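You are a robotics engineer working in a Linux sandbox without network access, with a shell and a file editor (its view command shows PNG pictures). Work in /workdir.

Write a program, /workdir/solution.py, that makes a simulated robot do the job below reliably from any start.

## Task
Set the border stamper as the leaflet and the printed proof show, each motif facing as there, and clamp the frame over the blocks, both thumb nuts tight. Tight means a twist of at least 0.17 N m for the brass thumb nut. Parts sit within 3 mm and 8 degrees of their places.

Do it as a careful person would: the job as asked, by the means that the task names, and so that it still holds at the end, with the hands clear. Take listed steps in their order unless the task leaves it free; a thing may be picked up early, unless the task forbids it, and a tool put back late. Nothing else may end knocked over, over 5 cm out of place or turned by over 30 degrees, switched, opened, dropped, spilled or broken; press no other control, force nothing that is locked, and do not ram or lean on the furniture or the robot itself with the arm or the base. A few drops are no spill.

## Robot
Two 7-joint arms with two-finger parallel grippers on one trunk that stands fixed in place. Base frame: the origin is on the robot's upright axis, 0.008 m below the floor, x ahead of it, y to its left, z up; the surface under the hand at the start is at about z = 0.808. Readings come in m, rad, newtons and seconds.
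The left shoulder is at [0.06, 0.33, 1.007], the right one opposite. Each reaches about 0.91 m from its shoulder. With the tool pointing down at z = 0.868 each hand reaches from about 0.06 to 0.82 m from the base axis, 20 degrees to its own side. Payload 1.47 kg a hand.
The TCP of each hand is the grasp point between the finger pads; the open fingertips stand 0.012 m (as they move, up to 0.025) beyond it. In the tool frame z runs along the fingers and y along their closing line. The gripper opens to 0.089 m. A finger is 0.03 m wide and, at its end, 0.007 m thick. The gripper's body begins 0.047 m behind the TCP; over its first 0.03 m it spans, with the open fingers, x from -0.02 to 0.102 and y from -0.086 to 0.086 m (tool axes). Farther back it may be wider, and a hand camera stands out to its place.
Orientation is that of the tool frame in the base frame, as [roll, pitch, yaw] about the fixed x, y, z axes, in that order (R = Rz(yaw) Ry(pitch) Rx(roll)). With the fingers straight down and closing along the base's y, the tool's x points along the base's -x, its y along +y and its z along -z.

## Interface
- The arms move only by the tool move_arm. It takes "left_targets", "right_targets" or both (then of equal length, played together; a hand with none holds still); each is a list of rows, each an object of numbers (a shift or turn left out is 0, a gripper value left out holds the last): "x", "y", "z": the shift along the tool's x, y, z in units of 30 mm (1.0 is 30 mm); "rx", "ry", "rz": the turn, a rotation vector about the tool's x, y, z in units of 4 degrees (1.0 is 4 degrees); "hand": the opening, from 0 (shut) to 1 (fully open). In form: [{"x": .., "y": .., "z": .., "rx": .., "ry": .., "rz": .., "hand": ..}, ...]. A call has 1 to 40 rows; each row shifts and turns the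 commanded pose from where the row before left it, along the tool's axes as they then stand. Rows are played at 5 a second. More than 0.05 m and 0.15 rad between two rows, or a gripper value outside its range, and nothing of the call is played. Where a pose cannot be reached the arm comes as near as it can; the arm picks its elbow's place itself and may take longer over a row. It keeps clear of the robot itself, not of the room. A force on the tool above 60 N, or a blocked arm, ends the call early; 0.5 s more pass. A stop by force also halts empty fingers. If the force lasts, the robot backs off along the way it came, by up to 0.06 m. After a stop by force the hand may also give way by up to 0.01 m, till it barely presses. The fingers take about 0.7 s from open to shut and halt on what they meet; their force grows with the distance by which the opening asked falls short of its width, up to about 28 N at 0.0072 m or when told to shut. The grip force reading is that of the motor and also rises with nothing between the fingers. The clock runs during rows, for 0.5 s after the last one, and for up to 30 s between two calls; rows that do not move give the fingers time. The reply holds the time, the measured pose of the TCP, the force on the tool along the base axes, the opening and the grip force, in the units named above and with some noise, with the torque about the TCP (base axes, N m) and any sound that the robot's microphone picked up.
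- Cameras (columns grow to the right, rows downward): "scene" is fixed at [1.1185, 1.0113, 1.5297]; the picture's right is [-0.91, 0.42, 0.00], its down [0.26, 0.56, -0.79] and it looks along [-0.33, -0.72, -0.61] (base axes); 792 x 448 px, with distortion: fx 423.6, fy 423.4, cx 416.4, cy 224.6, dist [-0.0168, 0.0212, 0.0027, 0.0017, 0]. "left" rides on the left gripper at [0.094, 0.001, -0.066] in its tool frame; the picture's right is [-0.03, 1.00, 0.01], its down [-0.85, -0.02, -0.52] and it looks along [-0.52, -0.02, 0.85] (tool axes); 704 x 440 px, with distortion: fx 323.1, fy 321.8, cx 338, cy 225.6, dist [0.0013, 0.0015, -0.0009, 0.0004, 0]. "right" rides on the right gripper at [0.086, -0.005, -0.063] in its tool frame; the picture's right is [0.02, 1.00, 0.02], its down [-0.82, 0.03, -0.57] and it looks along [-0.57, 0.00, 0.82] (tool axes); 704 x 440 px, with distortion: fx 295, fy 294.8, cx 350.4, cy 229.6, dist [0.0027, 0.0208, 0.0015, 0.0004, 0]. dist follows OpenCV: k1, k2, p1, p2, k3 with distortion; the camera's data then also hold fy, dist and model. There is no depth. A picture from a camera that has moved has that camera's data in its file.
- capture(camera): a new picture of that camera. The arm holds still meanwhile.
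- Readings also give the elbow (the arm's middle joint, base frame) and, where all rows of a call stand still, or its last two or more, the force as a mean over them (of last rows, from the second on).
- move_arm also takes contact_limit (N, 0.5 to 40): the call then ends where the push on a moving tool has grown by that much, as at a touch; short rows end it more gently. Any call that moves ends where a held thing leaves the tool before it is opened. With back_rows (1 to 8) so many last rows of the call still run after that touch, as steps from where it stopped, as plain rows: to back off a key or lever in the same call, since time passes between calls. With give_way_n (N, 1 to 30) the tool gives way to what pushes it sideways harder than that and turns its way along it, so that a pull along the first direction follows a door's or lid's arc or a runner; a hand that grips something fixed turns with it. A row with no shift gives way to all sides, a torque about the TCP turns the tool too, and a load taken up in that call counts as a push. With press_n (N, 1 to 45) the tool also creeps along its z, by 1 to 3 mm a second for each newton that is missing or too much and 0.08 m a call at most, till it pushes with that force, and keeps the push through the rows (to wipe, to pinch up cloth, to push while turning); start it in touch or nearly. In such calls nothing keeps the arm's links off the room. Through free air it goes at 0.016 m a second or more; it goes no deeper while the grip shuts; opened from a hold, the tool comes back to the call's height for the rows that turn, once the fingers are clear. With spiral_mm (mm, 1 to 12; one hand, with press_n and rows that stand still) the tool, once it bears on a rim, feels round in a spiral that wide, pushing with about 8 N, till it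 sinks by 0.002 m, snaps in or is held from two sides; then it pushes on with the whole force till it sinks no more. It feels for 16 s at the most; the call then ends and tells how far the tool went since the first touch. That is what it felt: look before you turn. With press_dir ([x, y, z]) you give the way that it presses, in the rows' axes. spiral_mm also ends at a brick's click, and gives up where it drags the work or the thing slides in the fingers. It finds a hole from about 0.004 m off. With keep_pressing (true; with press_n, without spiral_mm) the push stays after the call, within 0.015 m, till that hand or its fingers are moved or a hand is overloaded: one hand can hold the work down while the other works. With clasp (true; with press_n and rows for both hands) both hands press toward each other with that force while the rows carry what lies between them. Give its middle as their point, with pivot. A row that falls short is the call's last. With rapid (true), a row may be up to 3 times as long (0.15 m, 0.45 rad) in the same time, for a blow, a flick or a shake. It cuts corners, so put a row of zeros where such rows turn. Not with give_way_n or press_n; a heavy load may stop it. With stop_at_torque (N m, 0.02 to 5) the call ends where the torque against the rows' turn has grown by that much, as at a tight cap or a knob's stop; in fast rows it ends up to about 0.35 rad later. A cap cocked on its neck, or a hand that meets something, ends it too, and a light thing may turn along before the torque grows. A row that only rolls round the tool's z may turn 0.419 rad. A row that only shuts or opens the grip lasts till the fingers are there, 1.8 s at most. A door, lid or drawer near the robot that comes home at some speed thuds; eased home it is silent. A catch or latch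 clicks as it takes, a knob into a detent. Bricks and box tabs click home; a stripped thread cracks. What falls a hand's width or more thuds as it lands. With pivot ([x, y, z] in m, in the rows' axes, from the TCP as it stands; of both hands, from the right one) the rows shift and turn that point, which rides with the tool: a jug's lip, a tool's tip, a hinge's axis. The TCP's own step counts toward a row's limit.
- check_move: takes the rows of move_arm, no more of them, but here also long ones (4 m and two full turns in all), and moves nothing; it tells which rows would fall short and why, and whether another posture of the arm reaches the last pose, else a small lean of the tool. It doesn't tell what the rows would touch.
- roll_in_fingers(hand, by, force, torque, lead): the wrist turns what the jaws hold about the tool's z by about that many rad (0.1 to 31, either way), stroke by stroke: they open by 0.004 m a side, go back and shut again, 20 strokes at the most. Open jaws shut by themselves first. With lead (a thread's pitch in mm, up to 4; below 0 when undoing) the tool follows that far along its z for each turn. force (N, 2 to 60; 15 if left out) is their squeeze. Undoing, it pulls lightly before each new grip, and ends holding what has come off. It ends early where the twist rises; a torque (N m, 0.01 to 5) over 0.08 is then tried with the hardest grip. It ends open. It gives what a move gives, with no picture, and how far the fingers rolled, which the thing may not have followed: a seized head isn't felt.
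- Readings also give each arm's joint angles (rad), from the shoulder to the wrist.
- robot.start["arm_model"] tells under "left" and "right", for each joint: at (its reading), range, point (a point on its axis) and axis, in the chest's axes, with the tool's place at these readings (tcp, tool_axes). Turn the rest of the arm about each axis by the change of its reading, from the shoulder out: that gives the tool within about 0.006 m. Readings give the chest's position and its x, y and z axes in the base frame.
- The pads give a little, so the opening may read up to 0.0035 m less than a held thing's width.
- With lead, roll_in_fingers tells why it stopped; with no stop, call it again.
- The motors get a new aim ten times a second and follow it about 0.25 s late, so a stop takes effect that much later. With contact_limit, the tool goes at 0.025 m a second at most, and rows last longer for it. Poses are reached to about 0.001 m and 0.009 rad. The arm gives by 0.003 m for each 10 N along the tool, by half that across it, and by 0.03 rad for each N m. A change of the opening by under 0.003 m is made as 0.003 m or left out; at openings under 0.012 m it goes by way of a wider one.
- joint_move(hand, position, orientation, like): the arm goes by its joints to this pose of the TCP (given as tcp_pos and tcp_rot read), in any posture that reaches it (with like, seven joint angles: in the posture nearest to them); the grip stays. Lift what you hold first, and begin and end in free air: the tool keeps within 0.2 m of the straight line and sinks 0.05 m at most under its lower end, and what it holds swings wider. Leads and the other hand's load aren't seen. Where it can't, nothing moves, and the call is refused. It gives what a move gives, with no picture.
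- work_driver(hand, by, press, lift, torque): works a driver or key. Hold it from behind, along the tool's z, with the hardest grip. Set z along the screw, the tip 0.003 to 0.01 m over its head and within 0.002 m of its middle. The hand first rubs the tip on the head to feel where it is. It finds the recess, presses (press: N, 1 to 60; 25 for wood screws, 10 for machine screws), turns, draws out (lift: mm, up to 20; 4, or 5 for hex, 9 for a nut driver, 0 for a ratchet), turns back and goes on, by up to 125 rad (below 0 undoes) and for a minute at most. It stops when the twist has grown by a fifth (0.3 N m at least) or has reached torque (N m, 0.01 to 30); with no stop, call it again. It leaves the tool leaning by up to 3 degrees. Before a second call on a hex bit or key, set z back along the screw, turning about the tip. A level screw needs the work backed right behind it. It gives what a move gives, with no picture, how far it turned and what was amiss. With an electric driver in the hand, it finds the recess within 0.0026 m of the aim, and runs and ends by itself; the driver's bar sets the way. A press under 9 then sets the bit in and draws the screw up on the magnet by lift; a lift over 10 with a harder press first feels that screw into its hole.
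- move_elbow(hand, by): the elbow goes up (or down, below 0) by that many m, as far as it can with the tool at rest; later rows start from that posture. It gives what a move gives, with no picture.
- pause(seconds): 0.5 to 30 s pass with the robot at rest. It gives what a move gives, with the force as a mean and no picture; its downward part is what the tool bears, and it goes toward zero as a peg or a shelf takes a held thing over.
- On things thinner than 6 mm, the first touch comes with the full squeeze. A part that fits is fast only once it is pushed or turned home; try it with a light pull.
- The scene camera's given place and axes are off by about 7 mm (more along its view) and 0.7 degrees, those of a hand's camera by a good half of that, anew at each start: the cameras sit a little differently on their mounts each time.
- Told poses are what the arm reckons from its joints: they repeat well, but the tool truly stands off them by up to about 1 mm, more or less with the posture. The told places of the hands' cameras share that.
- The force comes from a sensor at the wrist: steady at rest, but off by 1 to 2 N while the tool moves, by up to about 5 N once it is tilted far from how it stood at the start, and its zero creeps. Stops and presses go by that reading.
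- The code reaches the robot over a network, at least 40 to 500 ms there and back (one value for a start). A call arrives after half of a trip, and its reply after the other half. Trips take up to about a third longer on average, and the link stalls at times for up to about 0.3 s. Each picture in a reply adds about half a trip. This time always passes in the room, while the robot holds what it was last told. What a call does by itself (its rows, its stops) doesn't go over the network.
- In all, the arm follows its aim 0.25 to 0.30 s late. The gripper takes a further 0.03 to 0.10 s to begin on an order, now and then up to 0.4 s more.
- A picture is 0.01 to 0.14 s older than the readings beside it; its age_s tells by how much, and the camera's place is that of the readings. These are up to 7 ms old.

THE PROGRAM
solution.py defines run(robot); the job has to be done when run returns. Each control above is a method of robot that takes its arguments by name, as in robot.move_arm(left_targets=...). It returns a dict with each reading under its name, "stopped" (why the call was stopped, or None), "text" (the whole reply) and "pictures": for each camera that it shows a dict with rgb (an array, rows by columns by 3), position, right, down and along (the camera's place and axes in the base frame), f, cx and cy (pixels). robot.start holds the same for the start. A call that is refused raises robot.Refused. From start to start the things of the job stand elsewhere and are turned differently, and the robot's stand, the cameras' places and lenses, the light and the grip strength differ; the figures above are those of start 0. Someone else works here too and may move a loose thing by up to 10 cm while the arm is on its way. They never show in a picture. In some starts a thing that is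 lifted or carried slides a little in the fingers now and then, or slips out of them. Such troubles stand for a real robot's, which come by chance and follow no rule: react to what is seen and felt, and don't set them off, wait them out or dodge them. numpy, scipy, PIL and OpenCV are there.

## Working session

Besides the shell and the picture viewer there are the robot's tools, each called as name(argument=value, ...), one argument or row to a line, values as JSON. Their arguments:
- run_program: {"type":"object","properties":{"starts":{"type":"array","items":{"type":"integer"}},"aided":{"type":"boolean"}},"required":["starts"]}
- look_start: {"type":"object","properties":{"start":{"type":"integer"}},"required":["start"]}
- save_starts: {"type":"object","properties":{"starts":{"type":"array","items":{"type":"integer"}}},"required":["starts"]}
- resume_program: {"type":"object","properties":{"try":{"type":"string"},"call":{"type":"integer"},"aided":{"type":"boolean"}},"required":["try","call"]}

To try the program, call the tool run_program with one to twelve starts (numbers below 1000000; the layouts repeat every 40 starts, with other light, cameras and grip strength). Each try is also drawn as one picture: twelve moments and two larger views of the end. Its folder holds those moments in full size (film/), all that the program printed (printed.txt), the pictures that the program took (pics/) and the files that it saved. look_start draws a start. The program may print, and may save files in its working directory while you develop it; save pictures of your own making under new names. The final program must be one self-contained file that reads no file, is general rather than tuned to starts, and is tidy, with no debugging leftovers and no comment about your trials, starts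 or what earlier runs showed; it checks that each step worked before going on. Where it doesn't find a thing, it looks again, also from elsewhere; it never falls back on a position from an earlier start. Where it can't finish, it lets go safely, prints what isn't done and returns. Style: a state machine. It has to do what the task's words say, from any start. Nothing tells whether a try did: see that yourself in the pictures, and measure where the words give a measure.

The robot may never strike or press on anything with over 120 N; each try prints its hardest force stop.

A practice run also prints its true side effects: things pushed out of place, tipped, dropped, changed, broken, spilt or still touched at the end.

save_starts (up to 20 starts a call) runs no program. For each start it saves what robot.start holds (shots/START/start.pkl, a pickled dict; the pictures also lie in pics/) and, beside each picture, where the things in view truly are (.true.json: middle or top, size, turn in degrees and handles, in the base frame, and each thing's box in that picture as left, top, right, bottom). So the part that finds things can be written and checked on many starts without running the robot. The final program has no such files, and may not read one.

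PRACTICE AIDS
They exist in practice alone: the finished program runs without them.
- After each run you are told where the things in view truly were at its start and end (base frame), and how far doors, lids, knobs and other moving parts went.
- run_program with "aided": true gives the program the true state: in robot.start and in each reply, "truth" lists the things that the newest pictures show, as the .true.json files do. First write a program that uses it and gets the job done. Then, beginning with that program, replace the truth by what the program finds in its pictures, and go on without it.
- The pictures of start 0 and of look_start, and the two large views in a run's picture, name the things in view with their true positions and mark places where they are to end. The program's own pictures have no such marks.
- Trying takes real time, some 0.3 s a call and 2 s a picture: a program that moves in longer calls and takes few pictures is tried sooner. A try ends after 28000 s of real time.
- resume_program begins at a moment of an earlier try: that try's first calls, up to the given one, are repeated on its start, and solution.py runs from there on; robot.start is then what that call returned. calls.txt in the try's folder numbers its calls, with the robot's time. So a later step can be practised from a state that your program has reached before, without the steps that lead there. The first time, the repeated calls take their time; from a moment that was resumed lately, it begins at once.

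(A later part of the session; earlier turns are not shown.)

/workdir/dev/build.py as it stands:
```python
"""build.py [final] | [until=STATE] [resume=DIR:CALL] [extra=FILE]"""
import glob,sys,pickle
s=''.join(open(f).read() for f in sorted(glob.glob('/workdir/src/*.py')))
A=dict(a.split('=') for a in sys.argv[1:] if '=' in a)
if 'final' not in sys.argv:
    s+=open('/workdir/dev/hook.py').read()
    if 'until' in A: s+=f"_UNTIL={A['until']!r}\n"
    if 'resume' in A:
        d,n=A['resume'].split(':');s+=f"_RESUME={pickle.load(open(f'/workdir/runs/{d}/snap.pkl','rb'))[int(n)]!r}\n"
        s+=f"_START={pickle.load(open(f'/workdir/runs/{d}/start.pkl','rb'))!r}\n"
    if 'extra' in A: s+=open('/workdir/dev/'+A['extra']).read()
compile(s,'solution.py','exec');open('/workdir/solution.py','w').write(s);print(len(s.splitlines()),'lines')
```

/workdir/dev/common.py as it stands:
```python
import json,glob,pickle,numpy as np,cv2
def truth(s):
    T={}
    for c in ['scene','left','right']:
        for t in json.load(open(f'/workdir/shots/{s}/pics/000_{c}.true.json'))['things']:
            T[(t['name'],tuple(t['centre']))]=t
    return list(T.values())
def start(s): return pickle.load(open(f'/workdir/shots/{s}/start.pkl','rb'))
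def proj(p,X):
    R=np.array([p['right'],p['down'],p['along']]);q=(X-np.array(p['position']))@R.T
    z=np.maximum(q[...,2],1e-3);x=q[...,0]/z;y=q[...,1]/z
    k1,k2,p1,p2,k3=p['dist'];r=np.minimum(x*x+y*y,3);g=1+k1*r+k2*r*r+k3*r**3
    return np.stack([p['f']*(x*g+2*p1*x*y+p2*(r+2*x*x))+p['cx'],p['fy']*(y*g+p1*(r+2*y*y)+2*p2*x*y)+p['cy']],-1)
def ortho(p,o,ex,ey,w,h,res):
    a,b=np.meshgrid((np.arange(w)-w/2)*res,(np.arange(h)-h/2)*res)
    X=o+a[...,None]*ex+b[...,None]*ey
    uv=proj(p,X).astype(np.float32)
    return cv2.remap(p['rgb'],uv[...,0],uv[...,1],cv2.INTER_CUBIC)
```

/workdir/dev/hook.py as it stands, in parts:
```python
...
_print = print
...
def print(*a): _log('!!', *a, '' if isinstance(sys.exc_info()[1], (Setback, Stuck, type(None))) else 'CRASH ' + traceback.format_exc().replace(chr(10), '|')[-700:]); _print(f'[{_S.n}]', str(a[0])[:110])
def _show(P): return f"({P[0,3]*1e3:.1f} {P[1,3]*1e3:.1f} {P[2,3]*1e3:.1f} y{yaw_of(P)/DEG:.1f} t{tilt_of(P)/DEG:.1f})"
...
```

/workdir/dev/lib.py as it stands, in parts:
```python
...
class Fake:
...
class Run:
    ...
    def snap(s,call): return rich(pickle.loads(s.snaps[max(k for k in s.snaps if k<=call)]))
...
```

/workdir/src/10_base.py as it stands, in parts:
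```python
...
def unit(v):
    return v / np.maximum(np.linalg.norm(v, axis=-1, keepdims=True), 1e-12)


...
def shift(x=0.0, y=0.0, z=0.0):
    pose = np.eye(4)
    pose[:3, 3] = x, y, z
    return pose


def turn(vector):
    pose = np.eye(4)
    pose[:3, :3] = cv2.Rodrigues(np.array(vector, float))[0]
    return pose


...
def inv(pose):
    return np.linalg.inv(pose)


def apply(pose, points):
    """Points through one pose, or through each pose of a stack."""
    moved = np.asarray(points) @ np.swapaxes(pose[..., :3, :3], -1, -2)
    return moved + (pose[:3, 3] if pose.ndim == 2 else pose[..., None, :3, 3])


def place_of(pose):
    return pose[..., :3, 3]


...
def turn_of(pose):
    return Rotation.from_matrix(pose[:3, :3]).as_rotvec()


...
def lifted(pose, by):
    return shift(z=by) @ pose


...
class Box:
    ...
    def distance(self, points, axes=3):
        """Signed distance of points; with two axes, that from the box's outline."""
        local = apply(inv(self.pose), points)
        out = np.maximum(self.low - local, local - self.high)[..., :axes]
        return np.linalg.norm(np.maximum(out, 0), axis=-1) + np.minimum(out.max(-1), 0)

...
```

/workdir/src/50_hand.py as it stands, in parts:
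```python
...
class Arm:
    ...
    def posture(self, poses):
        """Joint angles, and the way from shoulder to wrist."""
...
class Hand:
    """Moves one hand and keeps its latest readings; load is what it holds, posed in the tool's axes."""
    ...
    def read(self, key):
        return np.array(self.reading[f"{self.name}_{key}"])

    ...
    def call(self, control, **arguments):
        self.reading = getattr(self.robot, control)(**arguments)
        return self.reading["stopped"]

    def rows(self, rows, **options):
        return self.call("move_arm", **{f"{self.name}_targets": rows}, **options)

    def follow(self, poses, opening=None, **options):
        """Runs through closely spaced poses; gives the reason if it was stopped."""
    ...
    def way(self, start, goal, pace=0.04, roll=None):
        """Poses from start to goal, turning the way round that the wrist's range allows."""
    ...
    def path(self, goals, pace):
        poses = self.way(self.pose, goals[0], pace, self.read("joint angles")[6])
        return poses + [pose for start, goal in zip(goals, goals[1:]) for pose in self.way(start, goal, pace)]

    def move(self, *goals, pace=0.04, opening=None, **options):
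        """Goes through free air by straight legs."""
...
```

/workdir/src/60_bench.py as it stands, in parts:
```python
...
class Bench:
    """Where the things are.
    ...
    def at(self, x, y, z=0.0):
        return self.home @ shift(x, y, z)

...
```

run_program(
  starts=[16,18,24,15,6,9],
  aided=true,
)

```text
start 16: the program ran to its end; ended at 1645 s after 521 calls; force stops 0; side effects: none; picture: runs/041_start16/film.png
truly, at the start (base frame, m): stamper bed middle [0.438, 0.206, 0.815], turned -90.0 degrees; green leaf block middle [0.437, -0.017, 0.814], turned -115.0 degrees; blue flower block middle [0.257, -0.259, 0.809], turned -91.0 degrees; green leaf block middle [0.333, -0.068, 0.818], turned 128.0 degrees; yellow diamond block middle [0.365, -0.173, 0.818], turned 136.0 degrees; red heart block middle [0.407, -0.343, 0.809], turned 164.0 degrees; yellow diamond block middle [0.265, -0.16, 0.809], turned 36.0 degrees; green leaf block middle [0.495, -0.26, 0.809], turned 53.0 degrees; blue flower block middle [0.493, -0.125, 0.809], turned 13.0 degrees; green leaf block middle [0.432, -0.156, 0.818], turned 98.0 degrees; clamp frame middle [0.374, 0.161, 0.818], turned 66.0 degrees; brass thumb nut middle [0.305, -0.314, 0.805], turned 30.0 degrees; brass thumb nut middle [0.287, -0.06, 0.814], turned -107.0 degrees; block board middle [0.373, -0.143, 0.802], turned -88.0 degrees; proof board middle [0.335, 0.176, 0.806], turned -90.0 degrees; filling cup middle [0.538, -0.377, 0.845], turned 56.0 degrees
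truly, at the end (base frame, m): stamper bed middle [0.438, 0.206, 0.815], turned -90.0 degrees; green leaf block middle [0.439, 0.087, 0.819], turned -90.0 degrees; blue flower block middle [0.438, 0.296, 0.819], turned 1.0 degrees; green leaf block middle [0.438, 0.326, 0.819], turned 90.0 degrees; yellow diamond block middle [0.438, 0.176, 0.819], turned -90.0 degrees; red heart block middle [0.439, 0.206, 0.819], turned -90.0 degrees; yellow diamond block middle [0.438, 0.236, 0.819], turned 90.0 degrees; green leaf block middle [0.438, 0.267, 0.819], turned -90.0 degrees; blue flower block middle [0.439, 0.116, 0.819], turned 0.0 degrees; green leaf block middle [0.439, 0.146, 0.819], turned 90.0 degrees; clamp frame middle [0.439, 0.205, 0.818], turned -90.0 degrees; brass thumb nut middle [0.438, 0.364, 0.829], turned -173.0 degrees; brass thumb nut middle [0.438, 0.048, 0.829], turned -82.0 degrees; leaflet middle [0.367, 0.643, 0.93], turned -80.0 degrees
truly, parts that move: spray button slides from 0 (shut) to 5 (open) mm: -0 at the start, -0 to -0 on the way, -0 at the end; steam dial turns from 0 (shut) to 120 (open) degrees: 0 at the start, 0 to 0 on the way, 0 at the end; trigger turns from 0 (shut) to 17 (open) degrees: -0 at the start, -0 to -0 on the way, -0 at the end; filler flap turns from 0 (shut) to 125 (open) degrees: 0 at the start, 0 to 0 on the way, 0 at the end; grey power button slides from 0 (shut) to 2 (open) mm: -0 at the start, -0 to -0 on the way, -0 at the end; heat dial turns from 0 (shut) to 270 (open) degrees: 0 at the start, 0 to 0 on the way, 0 at the end
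[106] CLEAR_LANE: stopped in row 15 (left hand): the arm was blocked (forearm on something outside); the commanded p
[137] CLEAR_LANE: stopped in row 15 (left hand): the arm was blocked (forearm on something outside); the commanded p
[421] PUT_NUT: a nut is missing
[521] The stamper is set and clamped.

start 18: the program ran to its end; ended at 1306 s after 439 calls; force stops 0; side effects: none; picture: runs/041_start18/film.png
truly, at the start (base frame, m): stamper bed middle [0.559, 0.235, 0.826], turned -94.0 degrees; green leaf block middle [0.401, -0.103, 0.828], turned 6.0 degrees; blue flower block middle [0.561, -0.111, 0.823], turned 92.0 degrees; green leaf block middle [0.334, -0.16, 0.82], turned 49.0 degrees; yellow diamond block middle [0.409, -0.241, 0.82], turned -15.0 degrees; red heart block middle [0.468, -0.253, 0.82], turned -39.0 degrees; yellow diamond block middle [0.545, -0.009, 0.828], turned -118.0 degrees; green leaf block middle [0.577, -0.173, 0.82], turned 98.0 degrees; blue flower block middle [0.489, -0.073, 0.828], turned 7.0 degrees; green leaf block middle [0.375, -0.004, 0.828], turned -82.0 degrees; clamp frame middle [0.435, 0.247, 0.825], turned -59.0 degrees; brass thumb nut middle [0.399, -0.058, 0.824], turned -107.0 degrees; brass thumb nut middle [0.528, -0.26, 0.816], turned 17.0 degrees; block board middle [0.46, -0.082, 0.812], turned -94.0 degrees; proof board middle [0.431, 0.25, 0.816], turned -94.0 degrees
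truly, at the end (base frame, m): stamper bed middle [0.557, 0.236, 0.826], turned -93.0 degrees; green leaf block middle [0.553, 0.176, 0.83], turned 87.0 degrees; blue flower block middle [0.561, 0.326, 0.83], turned 177.0 degrees; green leaf block middle [0.56, 0.296, 0.83], turned -93.0 degrees; yellow diamond block middle [0.558, 0.266, 0.83], turned 87.0 degrees; red heart block middle [0.557, 0.236, 0.83], turned -93.0 degrees; yellow diamond block middle [0.555, 0.207, 0.83], turned 87.0 degrees; green leaf block middle [0.55, 0.117, 0.83], turned -93.0 degrees; blue flower block middle [0.551, 0.147, 0.83], turned -3.0 degrees; green leaf block middle [0.564, 0.356, 0.83], turned 87.0 degrees; clamp frame middle [0.557, 0.235, 0.828], turned -93.0 degrees; brass thumb nut middle [0.565, 0.394, 0.84], turned -24.0 degrees; brass thumb nut middle [0.548, 0.078, 0.84], turned 132.0 degrees; leaflet middle [0.512, 0.676, 0.941], turned -94.0 degrees
truly, parts that move: trigger turns from 0 (shut) to 17 (open) degrees: -0 at the start, -0 to -0 on the way, -0 at the end; spray button slides from 0 (shut) to 5 (open) mm: -0 at the start, -0 to -0 on the way, -0 at the end; steam dial turns from 0 (shut) to 120 (open) degrees: 0 at the start, 0 to 0 on the way, 0 at the end; filler flap turns from 0 (shut) to 125 (open) degrees: 0 at the start, 0 to 0 on the way, 0 at the end
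[156] CLEAR_LANE: the fingers did not get hold of the flower
[439] The stamper is set and clamped.

start 24: the program ran to its end; ended at 1612 s after 553 calls; force stops 0; side effects: none; picture: runs/041_start24/film.png
truly, at the start (base frame, m): stamper bed middle [0.816, 0.089, 0.824], turned -135.0 degrees; green leaf block middle [0.485, -0.245, 0.818], turned 107.0 degrees; blue flower block middle [0.474, 0.05, 0.818], turned 114.0 degrees; green leaf block middle [0.358, -0.165, 0.818], turned -136.0 degrees; yellow diamond block middle [0.445, -0.13, 0.826], turned -126.0 degrees; red heart block middle [0.507, -0.147, 0.826], turned 176.0 degrees; yellow diamond block middle [0.491, -0.063, 0.826], turned -67.0 degrees; green leaf block middle [0.407, -0.218, 0.818], turned 62.0 degrees; blue flower block middle [0.464, -0.011, 0.826], turned -165.0 degrees; green leaf block middle [0.529, -0.097, 0.826], turned -39.0 degrees; clamp frame middle [0.726, 0.15, 0.822], turned 65.0 degrees; brass thumb nut middle [0.554, -0.156, 0.822], turned 174.0 degrees; brass thumb nut middle [0.432, -0.045, 0.822], turned 151.0 degrees; block board middle [0.504, -0.082, 0.81], turned -141.0 degrees; filling cup middle [0.511, -0.401, 0.854], turned 86.0 degrees; trigger middle [0.573, -0.485, 0.956], turned to -0.0 degrees (shut 0.0, open 17.0)
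truly, at the end (base frame, m): stamper bed middle [0.817, 0.094, 0.824], turned -134.0 degrees; green leaf block middle [0.859, 0.137, 0.828], turned -134.0 degrees; blue flower block middle [0.879, 0.158, 0.828], turned -134.0 degrees; green leaf block middle [0.776, 0.05, 0.828], turned 46.0 degrees; yellow diamond block middle [0.838, 0.115, 0.828], turned 46.0 degrees; red heart block middle [0.817, 0.093, 0.828], turned -134.0 degrees; yellow diamond block middle [0.797, 0.072, 0.828], turned -134.0 degrees; green leaf block middle [0.901, 0.179, 0.828], turned 46.0 degrees; blue flower block middle [0.755, 0.029, 0.828], turned -134.0 degrees; green leaf block middle [0.734, 0.008, 0.828], turned -134.0 degrees; clamp frame middle [0.817, 0.093, 0.826], turned -134.0 degrees; brass thumb nut middle [0.707, -0.02, 0.838], turned -140.0 degrees; brass thumb nut middle [0.927, 0.207, 0.838], turned 104.0 degrees; water sprayer middle [0.553, -0.489, 0.904], turned -168.0 degrees; filling cup middle [0.511, -0.401, 0.854], turned 86.0 degrees
truly, parts that move: trigger turns from 0 (shut) to 17 (open) degrees: -0 at the start, -0 to -0 on the way, -0 at the end; filler flap turns from 0 (shut) to 125 (open) degrees: 0 at the start, 0 to 0 on the way, 0 at the end; spray button slides from 0 (shut) to 5 (open) mm: -0 at the start, -0 to -0 on the way, -0 at the end
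[162] CLEAR_LANE: something lies where the leaf was to go
[553] The stamper is set and clamped.

start 15: the program ran to its end; ended at 1580 s after 497 calls; force stops 0; side effects: none; picture: runs/041_start15/film.png
truly, at the start (base frame, m): stamper bed middle [0.792, 0.057, 0.819], turned -134.0 degrees; green leaf block middle [0.291, -0.23, 0.813], turned 55.0 degrees; blue flower block middle [0.354, -0.121, 0.82], turned 28.0 degrees; green leaf block middle [0.368, -0.038, 0.813], turned 149.0 degrees; yellow diamond block middle [0.452, -0.045, 0.82], turned -173.0 degrees; red heart block middle [0.395, -0.302, 0.813], turned -142.0 degrees; yellow diamond block middle [0.486, -0.257, 0.816], turned -52.0 degrees; green leaf block middle [0.495, -0.012, 0.82], turned -29.0 degrees; blue flower block middle [0.455, -0.187, 0.82], turned -24.0 degrees; green leaf block middle [0.587, -0.08, 0.82], turned 41.0 degrees; clamp frame middle [0.717, 0.141, 0.821], turned 45.0 degrees; brass thumb nut middle [0.579, -0.166, 0.812], turned -150.0 degrees; brass thumb nut middle [0.488, 0.051, 0.809], turned 77.0 degrees; block board middle [0.478, -0.116, 0.805], turned -138.0 degrees; filling cup middle [0.388, -0.387, 0.849], turned 15.0 degrees; trigger middle [0.525, -0.469, 0.951], turned to -0.0 degrees (shut 0.0, open 17.0)
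truly, at the end (base frame, m): stamper bed middle [0.79, 0.059, 0.819], turned -134.0 degrees; green leaf block middle [0.748, 0.016, 0.823], turned 46.0 degrees; blue flower block middle [0.727, -0.005, 0.823], turned 136.0 degrees; green leaf block middle [0.833, 0.102, 0.823], turned -134.0 degrees; yellow diamond block middle [0.811, 0.081, 0.823], turned -134.0 degrees; red heart block middle [0.791, 0.059, 0.823], turned -134.0 degrees; yellow diamond block middle [0.769, 0.038, 0.823], turned 46.0 degrees; green leaf block middle [0.874, 0.145, 0.823], turned 46.0 degrees; blue flower block middle [0.853, 0.124, 0.823], turned 46.0 degrees; green leaf block middle [0.706, -0.026, 0.823], turned -135.0 degrees; clamp frame middle [0.79, 0.058, 0.821], turned 46.0 degrees; brass thumb nut middle [0.679, -0.054, 0.833], turned 150.0 degrees; brass thumb nut middle [0.9, 0.172, 0.833], turned -16.0 degrees; trigger middle [0.525, -0.469, 0.951], turned to -0.0 degrees (shut 0.0, open 17.0); filling cup middle [0.388, -0.387, 0.849], turned 15.0 degrees; water sprayer middle [0.528, -0.488, 0.899], turned -81.0 degrees
truly, parts that move: trigger turns from 0 (shut) to 17 (open) degrees: -0 at the start, -0 to -0 on the way, -0 at the end; filler flap turns from 0 (shut) to 125 (open) degrees: 0 at the start, 0 to 0 on the way, 0 at the end; spray button slides from 0 (shut) to 5 (open) mm: -0 at the start, -0 to -0 on the way, -0 at the end; steam dial turns from 0 (shut) to 120 (open) degrees: 0 at the start, 0 to 0 on the way, 0 at the end
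[86] CLEAR_LANE: the fingers did not get hold of the diamond
[497] The stamper is set and clamped.

start 6: the program ran to its end; ended at 1757 s after 846 calls; force stops 0; side effects: none; picture: runs/041_start6/film.png
truly, at the start (base frame, m): stamper bed middle [0.761, 0.04, 0.809], turned -137.0 degrees; green leaf block middle [0.404, -0.171, 0.812], turned 177.0 degrees; blue flower block middle [0.461, -0.357, 0.803], turned -107.0 degrees; green leaf block middle [0.331, -0.253, 0.803], turned 67.0 degrees; yellow diamond block middle [0.623, -0.152, 0.803], turned 30.0 degrees; red heart block middle [0.462, -0.039, 0.812], turned 117.0 degrees; yellow diamond block middle [0.559, -0.228, 0.803], turned 110.0 degrees; green leaf block middle [0.478, -0.174, 0.812], turned -65.0 degrees; blue flower block middle [0.458, -0.226, 0.812], turned -173.0 degrees; green leaf block middle [0.582, -0.067, 0.807], turned -56.0 degrees; clamp frame middle [0.703, 0.122, 0.812], turned -130.0 degrees; brass thumb nut middle [0.381, -0.085, 0.799], turned 90.0 degrees; brass thumb nut middle [0.368, -0.31, 0.799], turned -49.0 degrees; block board middle [0.479, -0.159, 0.796], turned -124.0 degrees; filling cup middle [0.447, -0.453, 0.839], turned 25.0 degrees; proof board middle [0.684, 0.138, 0.8], turned -130.0 degrees
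truly, at the end (base frame, m): stamper bed middle [0.489, -0.125, 0.816], turned -159.0 degrees; green leaf block middle [0.546, -0.104, 0.82], turned -159.0 degrees; blue flower block middle [0.574, -0.093, 0.82], turned -159.0 degrees; green leaf block middle [0.601, -0.083, 0.819], turned 21.0 degrees; yellow diamond block middle [0.462, -0.136, 0.821], turned 21.0 degrees; red heart block middle [0.489, -0.125, 0.82], turned -159.0 degrees; yellow diamond block middle [0.518, -0.115, 0.82], turned 21.0 degrees; green leaf block middle [0.376, -0.167, 0.821], turned -159.0 degrees; blue flower block middle [0.406, -0.157, 0.821], turned 21.0 degrees; green leaf block middle [0.434, -0.147, 0.821], turned 21.0 degrees; clamp frame middle [0.703, 0.122, 0.812], turned -130.0 degrees; brass thumb nut middle [0.381, -0.085, 0.799], turned 90.0 degrees; brass thumb nut middle [0.368, -0.31, 0.799], turned -49.0 degrees; trigger middle [0.564, -0.533, 0.941], turned to -0.0 degrees (shut 0.0, open 17.0); filling cup middle [0.447, -0.453, 0.839], turned 25.0 degrees; water sprayer middle [0.562, -0.553, 0.889], turned -94.0 degrees
truly, parts that move: trigger turns from 0 (shut) to 17 (open) degrees: -0 at the start, -0 to -0 on the way, -0 at the end; filler flap turns from 0 (shut) to 125 (open) degrees: 0 at the start, 0 to 0 on the way, 0 at the end; spray button slides from 0 (shut) to 5 (open) mm: -0 at the start, -0 to -0 on the way, -0 at the end; steam dial turns from 0 (shut) to 120 (open) degrees: 0 at the start, 0 to 0 on the way, 0 at the end
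[273] CHECK_BLOCKS: not in place: flower, leaf
[324] SET_BLOCK: the leaf is not where it was
[406] CHECK_BLOCKS: not in place: leaf, flower, leaf
[479] SET_BLOCK: the leaf is not where it was
[554] SET_BLOCK: the fingers met something on their way to the leaf
[631] CHECK_BLOCKS: not in place: flower, leaf
[736] CHECK_BLOCKS: not in place: flower, leaf
[842] CHECK_BLOCKS: not in place: flower, leaf
[846] Not done: 2 blocks are not set; the frame is not on; 2 of the nuts are not tight; the stamper is not back in i

start 9: the program ran to its end; ended at 1423 s after 471 calls; force stops 0; side effects: none; picture: runs/041_start9/film.png
truly, at the start (base frame, m): stamper bed middle [0.778, 0.064, 0.819], turned -140.0 degrees; green leaf block middle [0.419, 0.019, 0.813], turned 132.0 degrees; blue flower block middle [0.522, -0.102, 0.821], turned 85.0 degrees; green leaf block middle [0.402, -0.19, 0.818], turned 40.0 degrees; yellow diamond block middle [0.511, -0.015, 0.821], turned 112.0 degrees; red heart block middle [0.417, -0.124, 0.821], turned 159.0 degrees; yellow diamond block middle [0.564, -0.173, 0.813], turned -157.0 degrees; green leaf block middle [0.413, -0.262, 0.813], turned 79.0 degrees; blue flower block middle [0.606, -0.078, 0.821], turned 171.0 degrees; green leaf block middle [0.324, -0.181, 0.813], turned -53.0 degrees; clamp frame middle [0.715, 0.15, 0.822], turned -133.0 degrees; brass thumb nut middle [0.33, -0.052, 0.809], turned 10.0 degrees; brass thumb nut middle [0.568, -0.024, 0.817], turned -36.0 degrees; filling cup middle [0.418, -0.361, 0.849], turned 41.0 degrees; trigger middle [0.522, -0.491, 0.951], turned to -0.0 degrees (shut 0.0, open 17.0); water sprayer middle [0.503, -0.496, 0.899], turned -164.0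 degrees
truly, at the end (base frame, m): stamper bed middle [0.782, 0.068, 0.819], turned -140.0 degrees; green leaf block middle [0.874, 0.145, 0.823], turned 40.0 degrees; blue flower block middle [0.85, 0.127, 0.823], turned -140.0 degrees; green leaf block middle [0.69, -0.009, 0.823], turned -140.0 degrees; yellow diamond block middle [0.804, 0.087, 0.823], turned 40.0 degrees; red heart block middle [0.782, 0.068, 0.823], turned -140.0 degrees; yellow diamond block middle [0.76, 0.048, 0.823], turned -140.0 degrees; green leaf block middle [0.828, 0.107, 0.823], turned -140.0 degrees; blue flower block middle [0.714, 0.009, 0.823], turned -140.0 degrees; green leaf block middle [0.737, 0.029, 0.823], turned 40.0 degrees; clamp frame middle [0.781, 0.067, 0.822], turned -140.0 degrees; brass thumb nut middle [0.661, -0.034, 0.833], turned 116.0 degrees; brass thumb nut middle [0.902, 0.17, 0.833], turned 25.0 degrees; trigger middle [0.522, -0.491, 0.951], turned to -0.0 degrees (shut 0.0, open 17.0); water sprayer middle [0.503, -0.496, 0.899], turned -164.0 degrees; filling cup middle [0.418, -0.361, 0.849], turned 41.0 degrees
truly, parts that move: trigger turns from 0 (shut) to 17 (open) degrees: -0 at the start, -0 to -0 on the way, -0 at the end; spray button slides from 0 (shut) to 5 (open) mm: -0 at the start, -0 to -0 on the way, -0 at the end; filler flap turns from 0 (shut) to 125 (open) degrees: 0 at the start, 0 to 0 on the way, 0 at the end; steam dial turns from 0 (shut) to 120 (open) degrees: 0 at the start, 0 to 0 on the way, 0 at the end
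[471] The stamper is set and clamped.
```

```bash
cd /workdir; python dev/verdict.py 041; grep -H NOTE runs/041*/log.txt | cut -c10-150; grep -H "CRASH\|EMPTYF\|UNTWIST" runs/041*/log.txt | cut -c10-80; awk '$1>=100 && $1<=108 || $1>=134 && $1<=138 {print $1,$2,$3,$4,$5,$6,$7,$8,$9,$10,$11}' runs/041_start16/joints.txt; dev/lg 041_start16 97 106 330 | grep -v feel
```

```text
041_start15 OK worst 1.6 bed moved 3 0.0 puts 2 failedfits 0 slips 0 short 0 [497 p95 1580s] end cpu 215
041_start16 OK worst 1.7 bed moved 0 0.0 puts 1 failedfits 0 slips 0 short 2 [521 p108 1645s] end cpu 269
041_start18 OK worst 1.6 bed moved 2 1.0 puts 1 failedfits 0 slips 0 short 0 [439 p88 1306s] end cpu 173
041_start24 OK worst 1.6 bed moved 5 1.0 puts 9 failedfits 0 slips 0 short 0 [553 p92 1612s] end cpu 219
041_start6 ['frame@0 [-288. -154.   -6.] y29.0 t0', 'nut@-158 [244. -76. -30.] y0.0 t0', 'nut@158 [-72. -76. -30.] y0.0 t0'] worst 326.9 bed moved 318 -22.0 puts 11 failedfits 0 slips 0 short 0 [846 p175 1757s] end cpu 484
041_start9 OK worst 1.7 bed moved 6 0.0 puts 4 failedfits 0 slips 0 short 0 [471 p84 1423s] end cpu 167
start16/log.txt:[106 p26 257s]   NOTE the left forearm leant on something, up to 63 N
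start16/log.txt:[137 p35 326s]   NOTE the left forearm leant on something, up to 34 N
start15/log.txt:[310 p61 765s]   UNTWIST right [ 0.  -0.2 -0.   1.7  0.
start15/log.txt:[331 p67 810s]   UNTWIST left [ 0.  -0.2 -0.   1.7 -0. 
start16/log.txt:[160 p41 381s]   UNTWIST left [-0.  -0.2  0.   1.7  0. 
start16/log.txt:[186 p46 452s]   UNTWIST left [-0.  -0.2  0.   1.7  0. 
start6/log.txt:[836 p173 1734s]   UNTWIST right [-0.  -0.2  0.   1.7  0
start9/log.txt:[211 p39 441s]   UNTWIST right [-0.  -0.2  0.   1.7  0. 
start9/log.txt:[237 p43 538s]   UNTWIST right [-0.  -0.2  0.   1.7  0. 
100 -0.047 0.421 1.021 1.88 -0.555 1.161 1.477 0.4239 -0.0357 0.9098
101 -0.045 0.421 1.019 1.88 -0.557 1.161 1.478 0.4237 -0.0359 0.9097
103 0.293 0.709 0.902 1.478 -0.723 1.611 1.136 0.4267 -0.0583 0.9015
104 0.293 0.705 0.902 1.484 -0.723 1.609 1.138 0.4259 -0.0582 0.9013
106 -0.7 1.023 1.55 2.047 -0.754 0.995 -0.833 0.4431 -0.0152 0.9046
107 -0.7 1.023 1.55 2.047 -0.756 0.995 -0.833 0.4431 -0.0152 0.9046
108 -0.7 1.023 1.55 2.047 -0.756 0.995 -0.833 0.4431 -0.0152 0.9046
134 0.206 0.81 1.08 1.463 -0.846 1.693 1.201 0.4264 -0.059 0.901
135 0.206 0.808 1.08 1.466 -0.846 1.691 1.204 0.426 -0.059 0.9012
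137 -0.649 1.248 1.632 2.002 -0.99 1.21 -0.503 0.4393 -0.013 0.8906
138 -0.649 1.246 1.632 2.0 -0.99 1.21 -0.501 0.4393 -0.0132 0.8906
[105 p26] parts leaf(226.2 -4.0 6.7 y-25.2 t27.3)0.75 nut(518.7 -134.4 0.0 y111.7 t0.0)0.91 nut(264.0 -152.6 8.0 y162.5 t0.0)0.85 leaf(464.7 55.4 0.0 y142.1 t0.0)0.79 diamond(378.7 -74.6 8.0 y-134.5 t0.0)0.77 leaf(272.2 -106.0 8.0 y-143.4 t0.0)0.68 heart(547.1 -32.3 0.0 y-106.3 t0.0)0.80 diamond(364.2 -175.0 0.0 y123.5 t0.0)0.71
[106 p26] NOTE the left forearm leant on something, up to 63 N
[106 p26] STOP stopped in row 15 (left hand): the arm was blocked (forearm on something outside); the commanded pose is now the measured one
[106 p26] SHORT left (443.1 -15.2 904.6 y-113.1 t155.1) goal (440.6 -7.7 889.5 y-115.0 t152.7) n 1 joints [-0.7, 1.023, 1.55, 2.047, -0.754, 0.995, -0.833] elbow [ 285.1 451. 1159.1] ["left joints allow a turn about the tool's z of: [2.443, -4.712]", 'the left forearm leant on something, up to 63 N', 'head pan, tilt: [0.105, 1.0
[106 p26] !! CLEAR_LANE: stopped in row 15 (left hand): the arm was blocked (forearm on something outside); the commanded pose is now the measured one 
[106 p26] RECOVER cpu 57
```

```bash
cd /workdir; dev/lg 041_start6 262 300 200 | grep -v feel
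```

```text
[262 p48] press it sank and bears again, or is held from two side [1.1706, 0.8403]
[262 p48] FIT True right heart tool off [-3.3 -0.7 -0.2] lean 1 head -180
[264 p48] CHECK_BLOCKS cpu 83
[273 p51] bed True (310.9 -69.7 6.0 y-24.0 t0.0) 0.63 err[ 0.8 1. -2. ] y0.5 t1
[273 p51] sits True leaf (-0.1 0.0 0.9 y-0.0 t0.4) 0.70 err[-0.2 0.9 0.4] y0.5 t1
[273 p51] sits True flower (-0.0 -0.6 1.2 y0.1 t1.8) 0.71 err[-0. 1. -0.2] y0.6 t1
[273 p51] sits True leaf (-0.3 -0.0 1.4 y-0.1 t0.3) 0.73 err[-0.4 1.1 -0.1] y0.4 t1
[273 p51] sits True diamond (-0.1 0.3 1.7 y-0.3 t0.0) 0.83 err[-0. 1.2 0.3] y0.2 t1
[273 p51] sits True heart (0.8 -0.9 1.9 y0.0 t0.4) 0.80 err[-0.2 1.6 0.5] y0.5 t1
[273 p51] sits True diamond (0.3 -0.4 2.2 y179.7 t1.0) 0.80 err[-0.6 1.3 -0.3] y0.2 t1
[273 p51] sits True leaf (0.3 -0.3 2.5 y-0.1 t0.9) 0.71 err[0.6 0.9 0.1] y0.4 t1
[273 p51] sits False flower (-1.1 0.2 2.7 y179.1 t1.1) 0.69 err[-0.1 1.8 0.2] y-1.4 t1
[273 p51] sits False leaf (-0.1 0.5 3.1 y0.2 t1.7) 0.57 err[-0. 0.8 0.6] y0.7 t1
[273 p51] !! CHECK_BLOCKS: not in place: flower, leaf 
[273 p51] RECOVER cpu 93
[285 p54] bed True (311.0 -69.8 6.0 y-24.0 t0.0) 0.68 err[ 0.8 1. -2. ] y0.5 t1
[294 p57] parts nut(362.2 -170.5 0.0 y-89.0 t0.0)0.88 flower(393.2 -106.8 18.4 y-24.0 t0.0)0.68 leaf(421.4 -117.8 18.7 y-23.6 t2.6)0.59 nut(526.0 -16.1 0.0 y172.9 t0.0)0.85
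[294 p57] STOW_FRAME cpu 119
[294 p57] COUNT_PARTS cpu 119
[294 p57] SET_BLOCK cpu 119
```

```bash
cd /workdir && cat > dev/x2.py <<'EOF'
def _experiment(j):
    h = j.hands[0]
    def T(s): _print(s, h.read('joint angles').round(2).tolist(), h.read('elbow').round(3).tolist(), _show(h.pose), h.reading['time'])
    T('start'); A = h.pose
    h.call('move_elbow', hand='left', by=0.2); T('up'); _print([l for l in h.reading['text'].split(chr(10)) if not l.startswith(('left', 'right_', 'chest', 'time'))])
    G = lifted(A, 0.03) @ turn(Z * 2.0)
    P = h.path([G], 0.04)
    for k in range(0, len(P), 5):
        h.follow(P[k:k+5]); T(k)
    h.rows([{}]*10); T('still')
    h.rows([{'x':0.1},{'x':-0.1}]*10); T('wiggle')
    h.move(A); T('back')
EOF
python dev/build.py resume=041_start16:$(grep -a "CLEAR_LANE cpu" runs/041_start16/log.txt | head -1 | tr -d '[' | cut -d' ' -f1) extra=x2.py
```

```text
2292 lines
```

resume_program(
  try="041_start16",
  call=105,
)

```text
start 16: the program ran to its end; ended at 270 s after 8 calls; force stops 0; side effects: none; picture: runs/042_start16/film.png
truly, at the start (base frame, m): stamper bed middle [0.438, 0.206, 0.815], turned -90.0 degrees; green leaf block middle [0.437, -0.017, 0.814], turned -115.0 degrees; blue flower block middle [0.257, -0.259, 0.809], turned -91.0 degrees; green leaf block middle [0.333, -0.068, 0.818], turned 128.0 degrees; yellow diamond block middle [0.365, -0.173, 0.818], turned 136.0 degrees; red heart block middle [0.407, -0.343, 0.809], turned 164.0 degrees; yellow diamond block middle [0.265, -0.16, 0.809], turned 36.0 degrees; green leaf block middle [0.495, -0.26, 0.809], turned 53.0 degrees; blue flower block middle [0.493, -0.125, 0.809], turned 13.0 degrees; green leaf block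 middle [0.432, -0.156, 0.818], turned 98.0 degrees; clamp frame middle [0.374, 0.161, 0.818], turned 66.0 degrees; brass thumb nut middle [0.305, -0.314, 0.805], turned 30.0 degrees; brass thumb nut middle [0.287, -0.06, 0.814], turned -107.0 degrees; block board middle [0.373, -0.143, 0.802], turned -88.0 degrees; proof board middle [0.335, 0.176, 0.806], turned -90.0 degrees; filling cup middle [0.538, -0.377, 0.845], turned 56.0 degrees
truly, at the end (base frame, m): stamper bed middle [0.437, 0.204, 0.815], turned -90.0 degrees; green leaf block middle [0.437, -0.017, 0.814], turned -115.0 degrees; blue flower block middle [0.257, -0.259, 0.809], turned -91.0 degrees; green leaf block middle [0.333, -0.068, 0.818], turned 128.0 degrees; yellow diamond block middle [0.365, -0.173, 0.818], turned 136.0 degrees; red heart block middle [0.407, -0.343, 0.809], turned 164.0 degrees; yellow diamond block middle [0.265, -0.16, 0.809], turned 36.0 degrees; green leaf block middle [0.495, -0.26, 0.809], turned 53.0 degrees; blue flower block middle [0.437, 0.114, 0.819], turned 0.0 degrees; green leaf block middle [0.438, 0.144, 0.819], turned 90.0 degrees; clamp frame middle [0.36, 0.173, 0.818], turned -90.0 degrees; brass thumb nut middle [0.305, -0.314, 0.805], turned 30.0 degrees; brass thumb nut middle [0.287, -0.06, 0.814], turned -107.0 degrees; block board middle [0.373, -0.143, 0.802], turned -88.0 degrees; proof board middle [0.335, 0.176, 0.806], turned -90.0 degrees; silicone iron rest middle [0.672, -0.109, 0.801], turned 2.0 degrees
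truly, parts that move: spray button slides from 0 (shut) to 5 (open) mm: -0 at the start, -0 to -0 on the way, -0 at the end; steam dial turns from 0 (shut) to 120 (open) degrees: 0 at the start, 0 to 0 on the way, 0 at the end; trigger turns from 0 (shut) to 17 (open) degrees: -0 at the start, -0 to -0 on the way, -0 at the end; filler flap turns from 0 (shut) to 125 (open) degrees: 0 at the start, 0 to 0 on the way, 0 at the end
start [0.29, 0.7, 0.9, 1.48, -0.72, 1.61, 1.14] [0.254, 0.229, 1.209] (425.9 -58.5 901.3 y-8.6 t156.7) 250.2
up [0.66, 0.54, 0.35, 1.51, -0.43, 1.47, 0.96] [0.201, 0.197, 1.232] (426.2 -58.9 901.5 y-8.6 t156.8) 251.9
['head pan, tilt: [0.105, 1.061]']
0 [0.59, 0.55, 0.45, 1.49, -0.47, 1.51, 0.32] [0.208, 0.203, 1.232] (426.3 -58.6 911.9 y-44.6 t156.8) 253.8
5 [0.52, 0.56, 0.55, 1.47, -0.51, 1.55, -0.33] [0.214, 0.209, 1.231] (425.1 -58.5 920.8 y-84.6 t156.7) 255.8
10 [0.46, 0.59, 0.65, 1.44, -0.56, 1.6, -0.98] [0.222, 0.214, 1.228] (426.6 -58.6 931.1 y-125.9 t156.4) 257.7
still [0.46, 0.59, 0.65, 1.44, -0.56, 1.6, -0.98] [0.222, 0.214, 1.228] (426.9 -58.5 931.3 y-125.6 t156.5) 260.6
wiggle [0.46, 0.58, 0.65, 1.44, -0.56, 1.6, -0.98] [0.222, 0.214, 1.228] (426.6 -58.9 931.3 y-125.6 t156.5) 265.6
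back [0.67, 0.54, 0.35, 1.51, -0.43, 1.47, 0.97] [0.2, 0.196, 1.233] (425.3 -58.8 901.5 y-8.4 t156.6) 269.6
```

```bash
cd /workdir && cat runs/042_start16/printed.txt | cut -c1-220
```

```text
start [0.29, 0.7, 0.9, 1.48, -0.72, 1.61, 1.14] [0.254, 0.229, 1.209] (425.9 -58.5 901.3 y-8.6 t156.7) 250.2
up [0.66, 0.54, 0.35, 1.51, -0.43, 1.47, 0.96] [0.201, 0.197, 1.232] (426.2 -58.9 901.5 y-8.6 t156.8) 251.9
['head pan, tilt: [0.105, 1.061]']
0 [0.59, 0.55, 0.45, 1.49, -0.47, 1.51, 0.32] [0.208, 0.203, 1.232] (426.3 -58.6 911.9 y-44.6 t156.8) 253.8
5 [0.52, 0.56, 0.55, 1.47, -0.51, 1.55, -0.33] [0.214, 0.209, 1.231] (425.1 -58.5 920.8 y-84.6 t156.7) 255.8
10 [0.46, 0.59, 0.65, 1.44, -0.56, 1.6, -0.98] [0.222, 0.214, 1.228] (426.6 -58.6 931.1 y-125.9 t156.4) 257.7
still [0.46, 0.59, 0.65, 1.44, -0.56, 1.6, -0.98] [0.222, 0.214, 1.228] (426.9 -58.5 931.3 y-125.6 t156.5) 260.6
wiggle [0.46, 0.58, 0.65, 1.44, -0.56, 1.6, -0.98] [0.222, 0.214, 1.228] (426.6 -58.9 931.3 y-125.6 t156.5) 265.6
back [0.67, 0.54, 0.35, 1.51, -0.43, 1.47, 0.97] [0.2, 0.196, 1.233] (425.3 -58.8 901.5 y-8.4 t156.6) 269.6
```

```bash
cd /workdir/dev && cat > ik.py <<'EOF'
from lib import *
class K:
    def __init__(s,m):
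        s.p=np.array(m['point'])+(0,0,1.007);s.a=np.array(m['axis']);s.q=np.array(m['at']);s.T=np.eye(4);s.T[:3,3]=np.array(m['tcp'])+(0,0,1.007)
        s.T[:3,:3]=Rotation.from_matrix(np.array(m['tool_axes']).T).as_matrix()
    def fk(s,q):
        M=np.eye(4);P=[];A=[]
        for p,a,d in zip(s.p,s.a,q-s.q):
            P.append(apply(M,p));A.append(M[:3,:3]@a);M=M@shift(*p)@turn(unit(a)*d)@shift(*-p)
        return M@s.T,np.array(P),np.array(A)
    def ik(s,q,G):
        for _ in range(4):
            T,P,A=s.fk(q);J=np.r_[np.cross(A,place_of(T)-P).T,A.T];e=np.r_[place_of(G)-place_of(T),T[:3,:3]@turn_of(inv(T)@G)]
            q=q+J.T@np.linalg.solve(J@J.T+1e-5*np.eye(6),e)
        return q
EOF
cat > t.py <<'EOF'
from ik import *
for d in ('038_start16','041_start16','041_start18','035_start8','031_start4','031_start25','038_start2'):
    s=int(d.split('start')[1]);st=start(s);h=Hand(Fake(st),'left');k=K(st['arm_model']['left']);a=np.loadtxt(f'/workdir/runs/{d}/joints.txt')
    L=Bench.LEAFLET.at(Run(d).snap(100)['bench'].home);E=[];D=[];D0=[];S=[]
    dist=lambda P:L.distance(np.linspace(P[3],P[5],8)).min()
    for r0,r1 in zip(a,a[1:]):
        q0,q1=r0[1:8],r1[1:8]
        if abs(q1-q0).max()<.3: continue
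        A,B=k.fk(q0)[0],k.fk(q1)[0];W=h.way(A,B,.02,q0[6]);q=q0;qq=k.ik(h.arm.posture(A)[0],A);m=9;side=0
        for G in W:
            q=k.ik(q,G);qq=k.ik(qq,G);P=k.fk(qq)[1];m=min(m,dist(P));side=max(side,abs(np.cross(Z,unit((P[5]-P[1])*(1,1,0)))@(P[3]-P[1])))
        E.append(np.linalg.norm(k.fk(q)[1][3]-k.fk(q1)[1][3]));D.append((round(dist(k.fk(q1)[1])*1e3),int(r1[0])));D0.append((round(m*1e3),int(r1[0])));S.append(side)
    print(d,'elbow pred err',np.percentile(E,[50,90,100]).round(3),'real',sorted(D)[:4],'from upright',sorted(D0)[:4],'side',np.percentile(S,[50,90,100]).round(3))
EOF
timeout 400 python t.py
```

```text
038_start16 elbow pred err [0.002 0.008 0.196] real [(71, 103), (111, 153), (112, 76), (162, 123)] from upright [(103, 103), (103, 153), (129, 161), (133, 123)] side [0.013 0.039 0.17 ]
041_start16 elbow pred err [0.002 0.008 0.259] real [(25, 137), (67, 170), (73, 106), (123, 159)] from upright [(165, 57), (180, 50), (191, 62), (200, 75)] side [0.011 0.044 0.249]
041_start18 elbow pred err [0.001 0.004 0.133] real [(155, 185), (157, 104), (175, 51), (182, 58)] from upright [(163, 111), (163, 185), (168, 104), (170, 51)] side [0.011 0.11  0.237]
035_start8 elbow pred err [0.001 0.003 0.02 ] real [(128, 110), (142, 95), (150, 126), (151, 149)] from upright [(173, 51), (175, 126), (177, 59), (179, 133)] side [0.01  0.039 0.213]
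031_start4 elbow pred err [0.001 0.025 0.234] real [(127, 503), (147, 230), (154, 186), (158, 442)] from upright [(121, 503), (128, 230), (156, 186), (158, 20)] side [0.028 0.183 0.295]
031_start25 elbow pred err [0.001 0.005 0.197] real [(103, 420), (139, 113), (146, 569), (147, 577)] from upright [(136, 420), (139, 113), (141, 51), (146, 569)] side [0.012 0.118 0.248]
038_start2 elbow pred err [0.001 0.004 0.148] real [(118, 431), (130, 23), (152, 355), (159, 94)] from upright [(96, 495), (118, 431), (130, 23), (131, 438)] side [0.024 0.084 0.143]
```

```bash
cd /workdir; f(){ echo "== $1"; dev/lg $1 $2 $3 ${4:-210} | grep -v "cpu"; }; f 041_start18 140 156; f 041_start15 70 86;  f 041_start24 150 162; f 038_start12 195 203; f 038_start12 234 242;  f 038_start12 330 338; f 038_start2 300 310; grep -a "parts" runs/041_start16/log.txt | sed -E 's/(leaf|flower|heart|diamond)\([^)]*\)[0-9.]+ ?//g' | cut -c1-150
```

```text
== 041_start18
[148 p32] parts flower(344.1 19.1 4.9 y-175.0 t21.9)0.73 nut(300.8 -142.1 8.0 y-117.9 t0.0)0.92 nut(494.7 -1.6 0.0 y-119.9 t0.0)0.91 leaf(346.1 -137.6 8.0 y100.6 t0.0)0.73 leaf(248.3 -169.1 8.0 y12.0 t0.0)0.72 
[152 p33] confirm left flower (344.9 19.6 4.9 y4.9 t21.8) 0.78 err[-1.1 -0. 0.8] y-0.5 t22
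[154 p33] feel False [-0.4 -0.1 0.4] 0.26 [0.6 0.2 0. ]
[156 p33] !! CLEAR_LANE: the fingers did not get hold of the flower 
== 041_start15
[79 p23] parts diamond(439.1 1.3 0.0 y-98.6 t0.0)0.67 leaf(554.9 -159.0 0.0 y-171.4 t0.0)0.75 leaf(256.3 -164.9 8.0 y105.8 t0.0)0.72 nut(216.8 -214.5 0.0 y-65.0 t0.0)0.80 nut(307.5 -1.4 4.6 y-93.0 t35.8)0.87 fl
[83 p24] confirm right diamond (438.6 3.4 0.0 y-96.9 t0.0) 0.68 err[ 2. -2.7 -3.8] y0.8 t19
[85 p24] feel False [ 0.2 -0.5 -0.2] -0.04 [ 0.4 0.2 -0.4]
[86 p24] !! CLEAR_LANE: the fingers did not get hold of the diamond 
== 041_start24
[150 p27] feel True [ 0.1 0.1 11.7] 0.02 [-0.3 -0.1 0.9]
[152 p27] put (-53.1 -158.6 8.0 y-120.0 t0.0)
[155 p28] confirm left leaf (469.9 -1.6 0.0 y-118.9 t0.0) 0.76 err[ 0. 0.8 -0.3] y-0.5 t0
[157 p28] feel False [-0.3 -0.3 -0.8] -0.02 [-0.3 -0.1 0.5]
[158 p28] held leaf 19.9 18.4 (-5.6 -0.0 35.7 y180.0 t164.8)
[162 p28] feel True [ 0.7 0.2 35.2] -0.19 [-0.2 0.1 0.7]
[162 p28] !! CLEAR_LANE: something lies where the leaf was to go 
== 038_start12
[203 p46] parts leaf(241.8 -124.3 8.0 y70.8 t0.0)0.71 leaf(212.6 -190.3 0.0 y-172.3 t0.0)0.71 flower(277.5 -178.9 0.0 y92.6 t0.0)0.71 diamond(475.6 38.0 0.0 y-58.9 t0.0)0.79 flower(390.9 -189.5 0.0 y-45.8 t0.0)
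[203 p46] !! CLEAR_LANE: the nut is not where it was 
== 038_start12
[242 p58] parts leaf(241.8 -124.2 8.0 y70.5 t0.0)0.72 leaf(212.4 -190.3 0.0 y-173.2 t0.0)0.69 flower(277.4 -178.7 0.0 y2.5 t0.0)0.71 diamond(475.7 38.1 0.0 y-59.0 t0.0)0.79 flower(390.8 -189.4 0.0 y44.1 t0.0)0.
[242 p58] !! CLEAR_LANE: the nut is not where it was 
== 038_start12
[335 p78] bed True (308.7 -48.9 6.0 y-13.8 t0.0) 0.76 err[0.8 1.2 0. ] y-0.1 t0
[338 p79] !! SET_BLOCK: the leaf is not where it was 
== 038_start2
[300 p61] held leaf 19.9 18.1 (-0.3 -0.0 33.9 y90.0 t179.6)
[304 p61] feel True [ 0.2 -0. 12.4] -0.12 [-0.2 0.6 1.1]
[306 p61] put (299.8 -65.0 8.0 y120.0 t0.0)
[310 p62] !! SET_BLOCK: the leaf is not where it was 
[49 p16 114s]   parts nut(518.7 -134.4 0.0 y111.7 t0.0)0.91 nut(264.0 -152.6 8.0 y162.5 t0.0)0.85 
[105 p26 248s]   parts nut(518.7 -134.4 0.0 y111.7 t0.0)0.91 nut(264.0 -152.6 8.0 y162.5 t0.0)0.85 
[127 p32 293s]   parts nut(192.1 -132.8 9.1 y-92.2 t63.6)0.47 nut(518.7 -134.4 0.0 y111.7 t0.0)0.91 nut(264.0 -152.6 8.0 y162.5 t0.0)0.85 
[136 p35 319s]   parts nut(192.1 -132.8 9.1 y-92.2 t63.6)0.47 nut(518.7 -134.4 0.0 y111.7 t0.0)0.91 nut(264.0 -152.6 8.0 y162.5 t0.0)0.85 
[158 p41 361s]   parts nut(518.7 -134.4 0.0 y111.7 t0.0)0.91 nut(264.0 -152.6 8.0 y162.5 t0.0)0.85 
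[169 p44 396s]   parts nut(518.7 -134.4 0.0 y111.7 t0.0)0.91 nut(264.0 -152.6 8.0 y162.5 t0.0)0.85 
[219 p54 524s]   parts nut(516.7 -132.4 0.0 y84.0 t0.0)0.86 nut(263.0 -151.1 8.0 y84.7 t0.0)0.82 
[245 p59 577s]   parts nut(516.8 -132.9 0.0 y102.2 t0.0)0.84 
[442 p96 1229s]   parts nut(263.5 -151.6 8.0 y-34.1 t0.0)0.79
```

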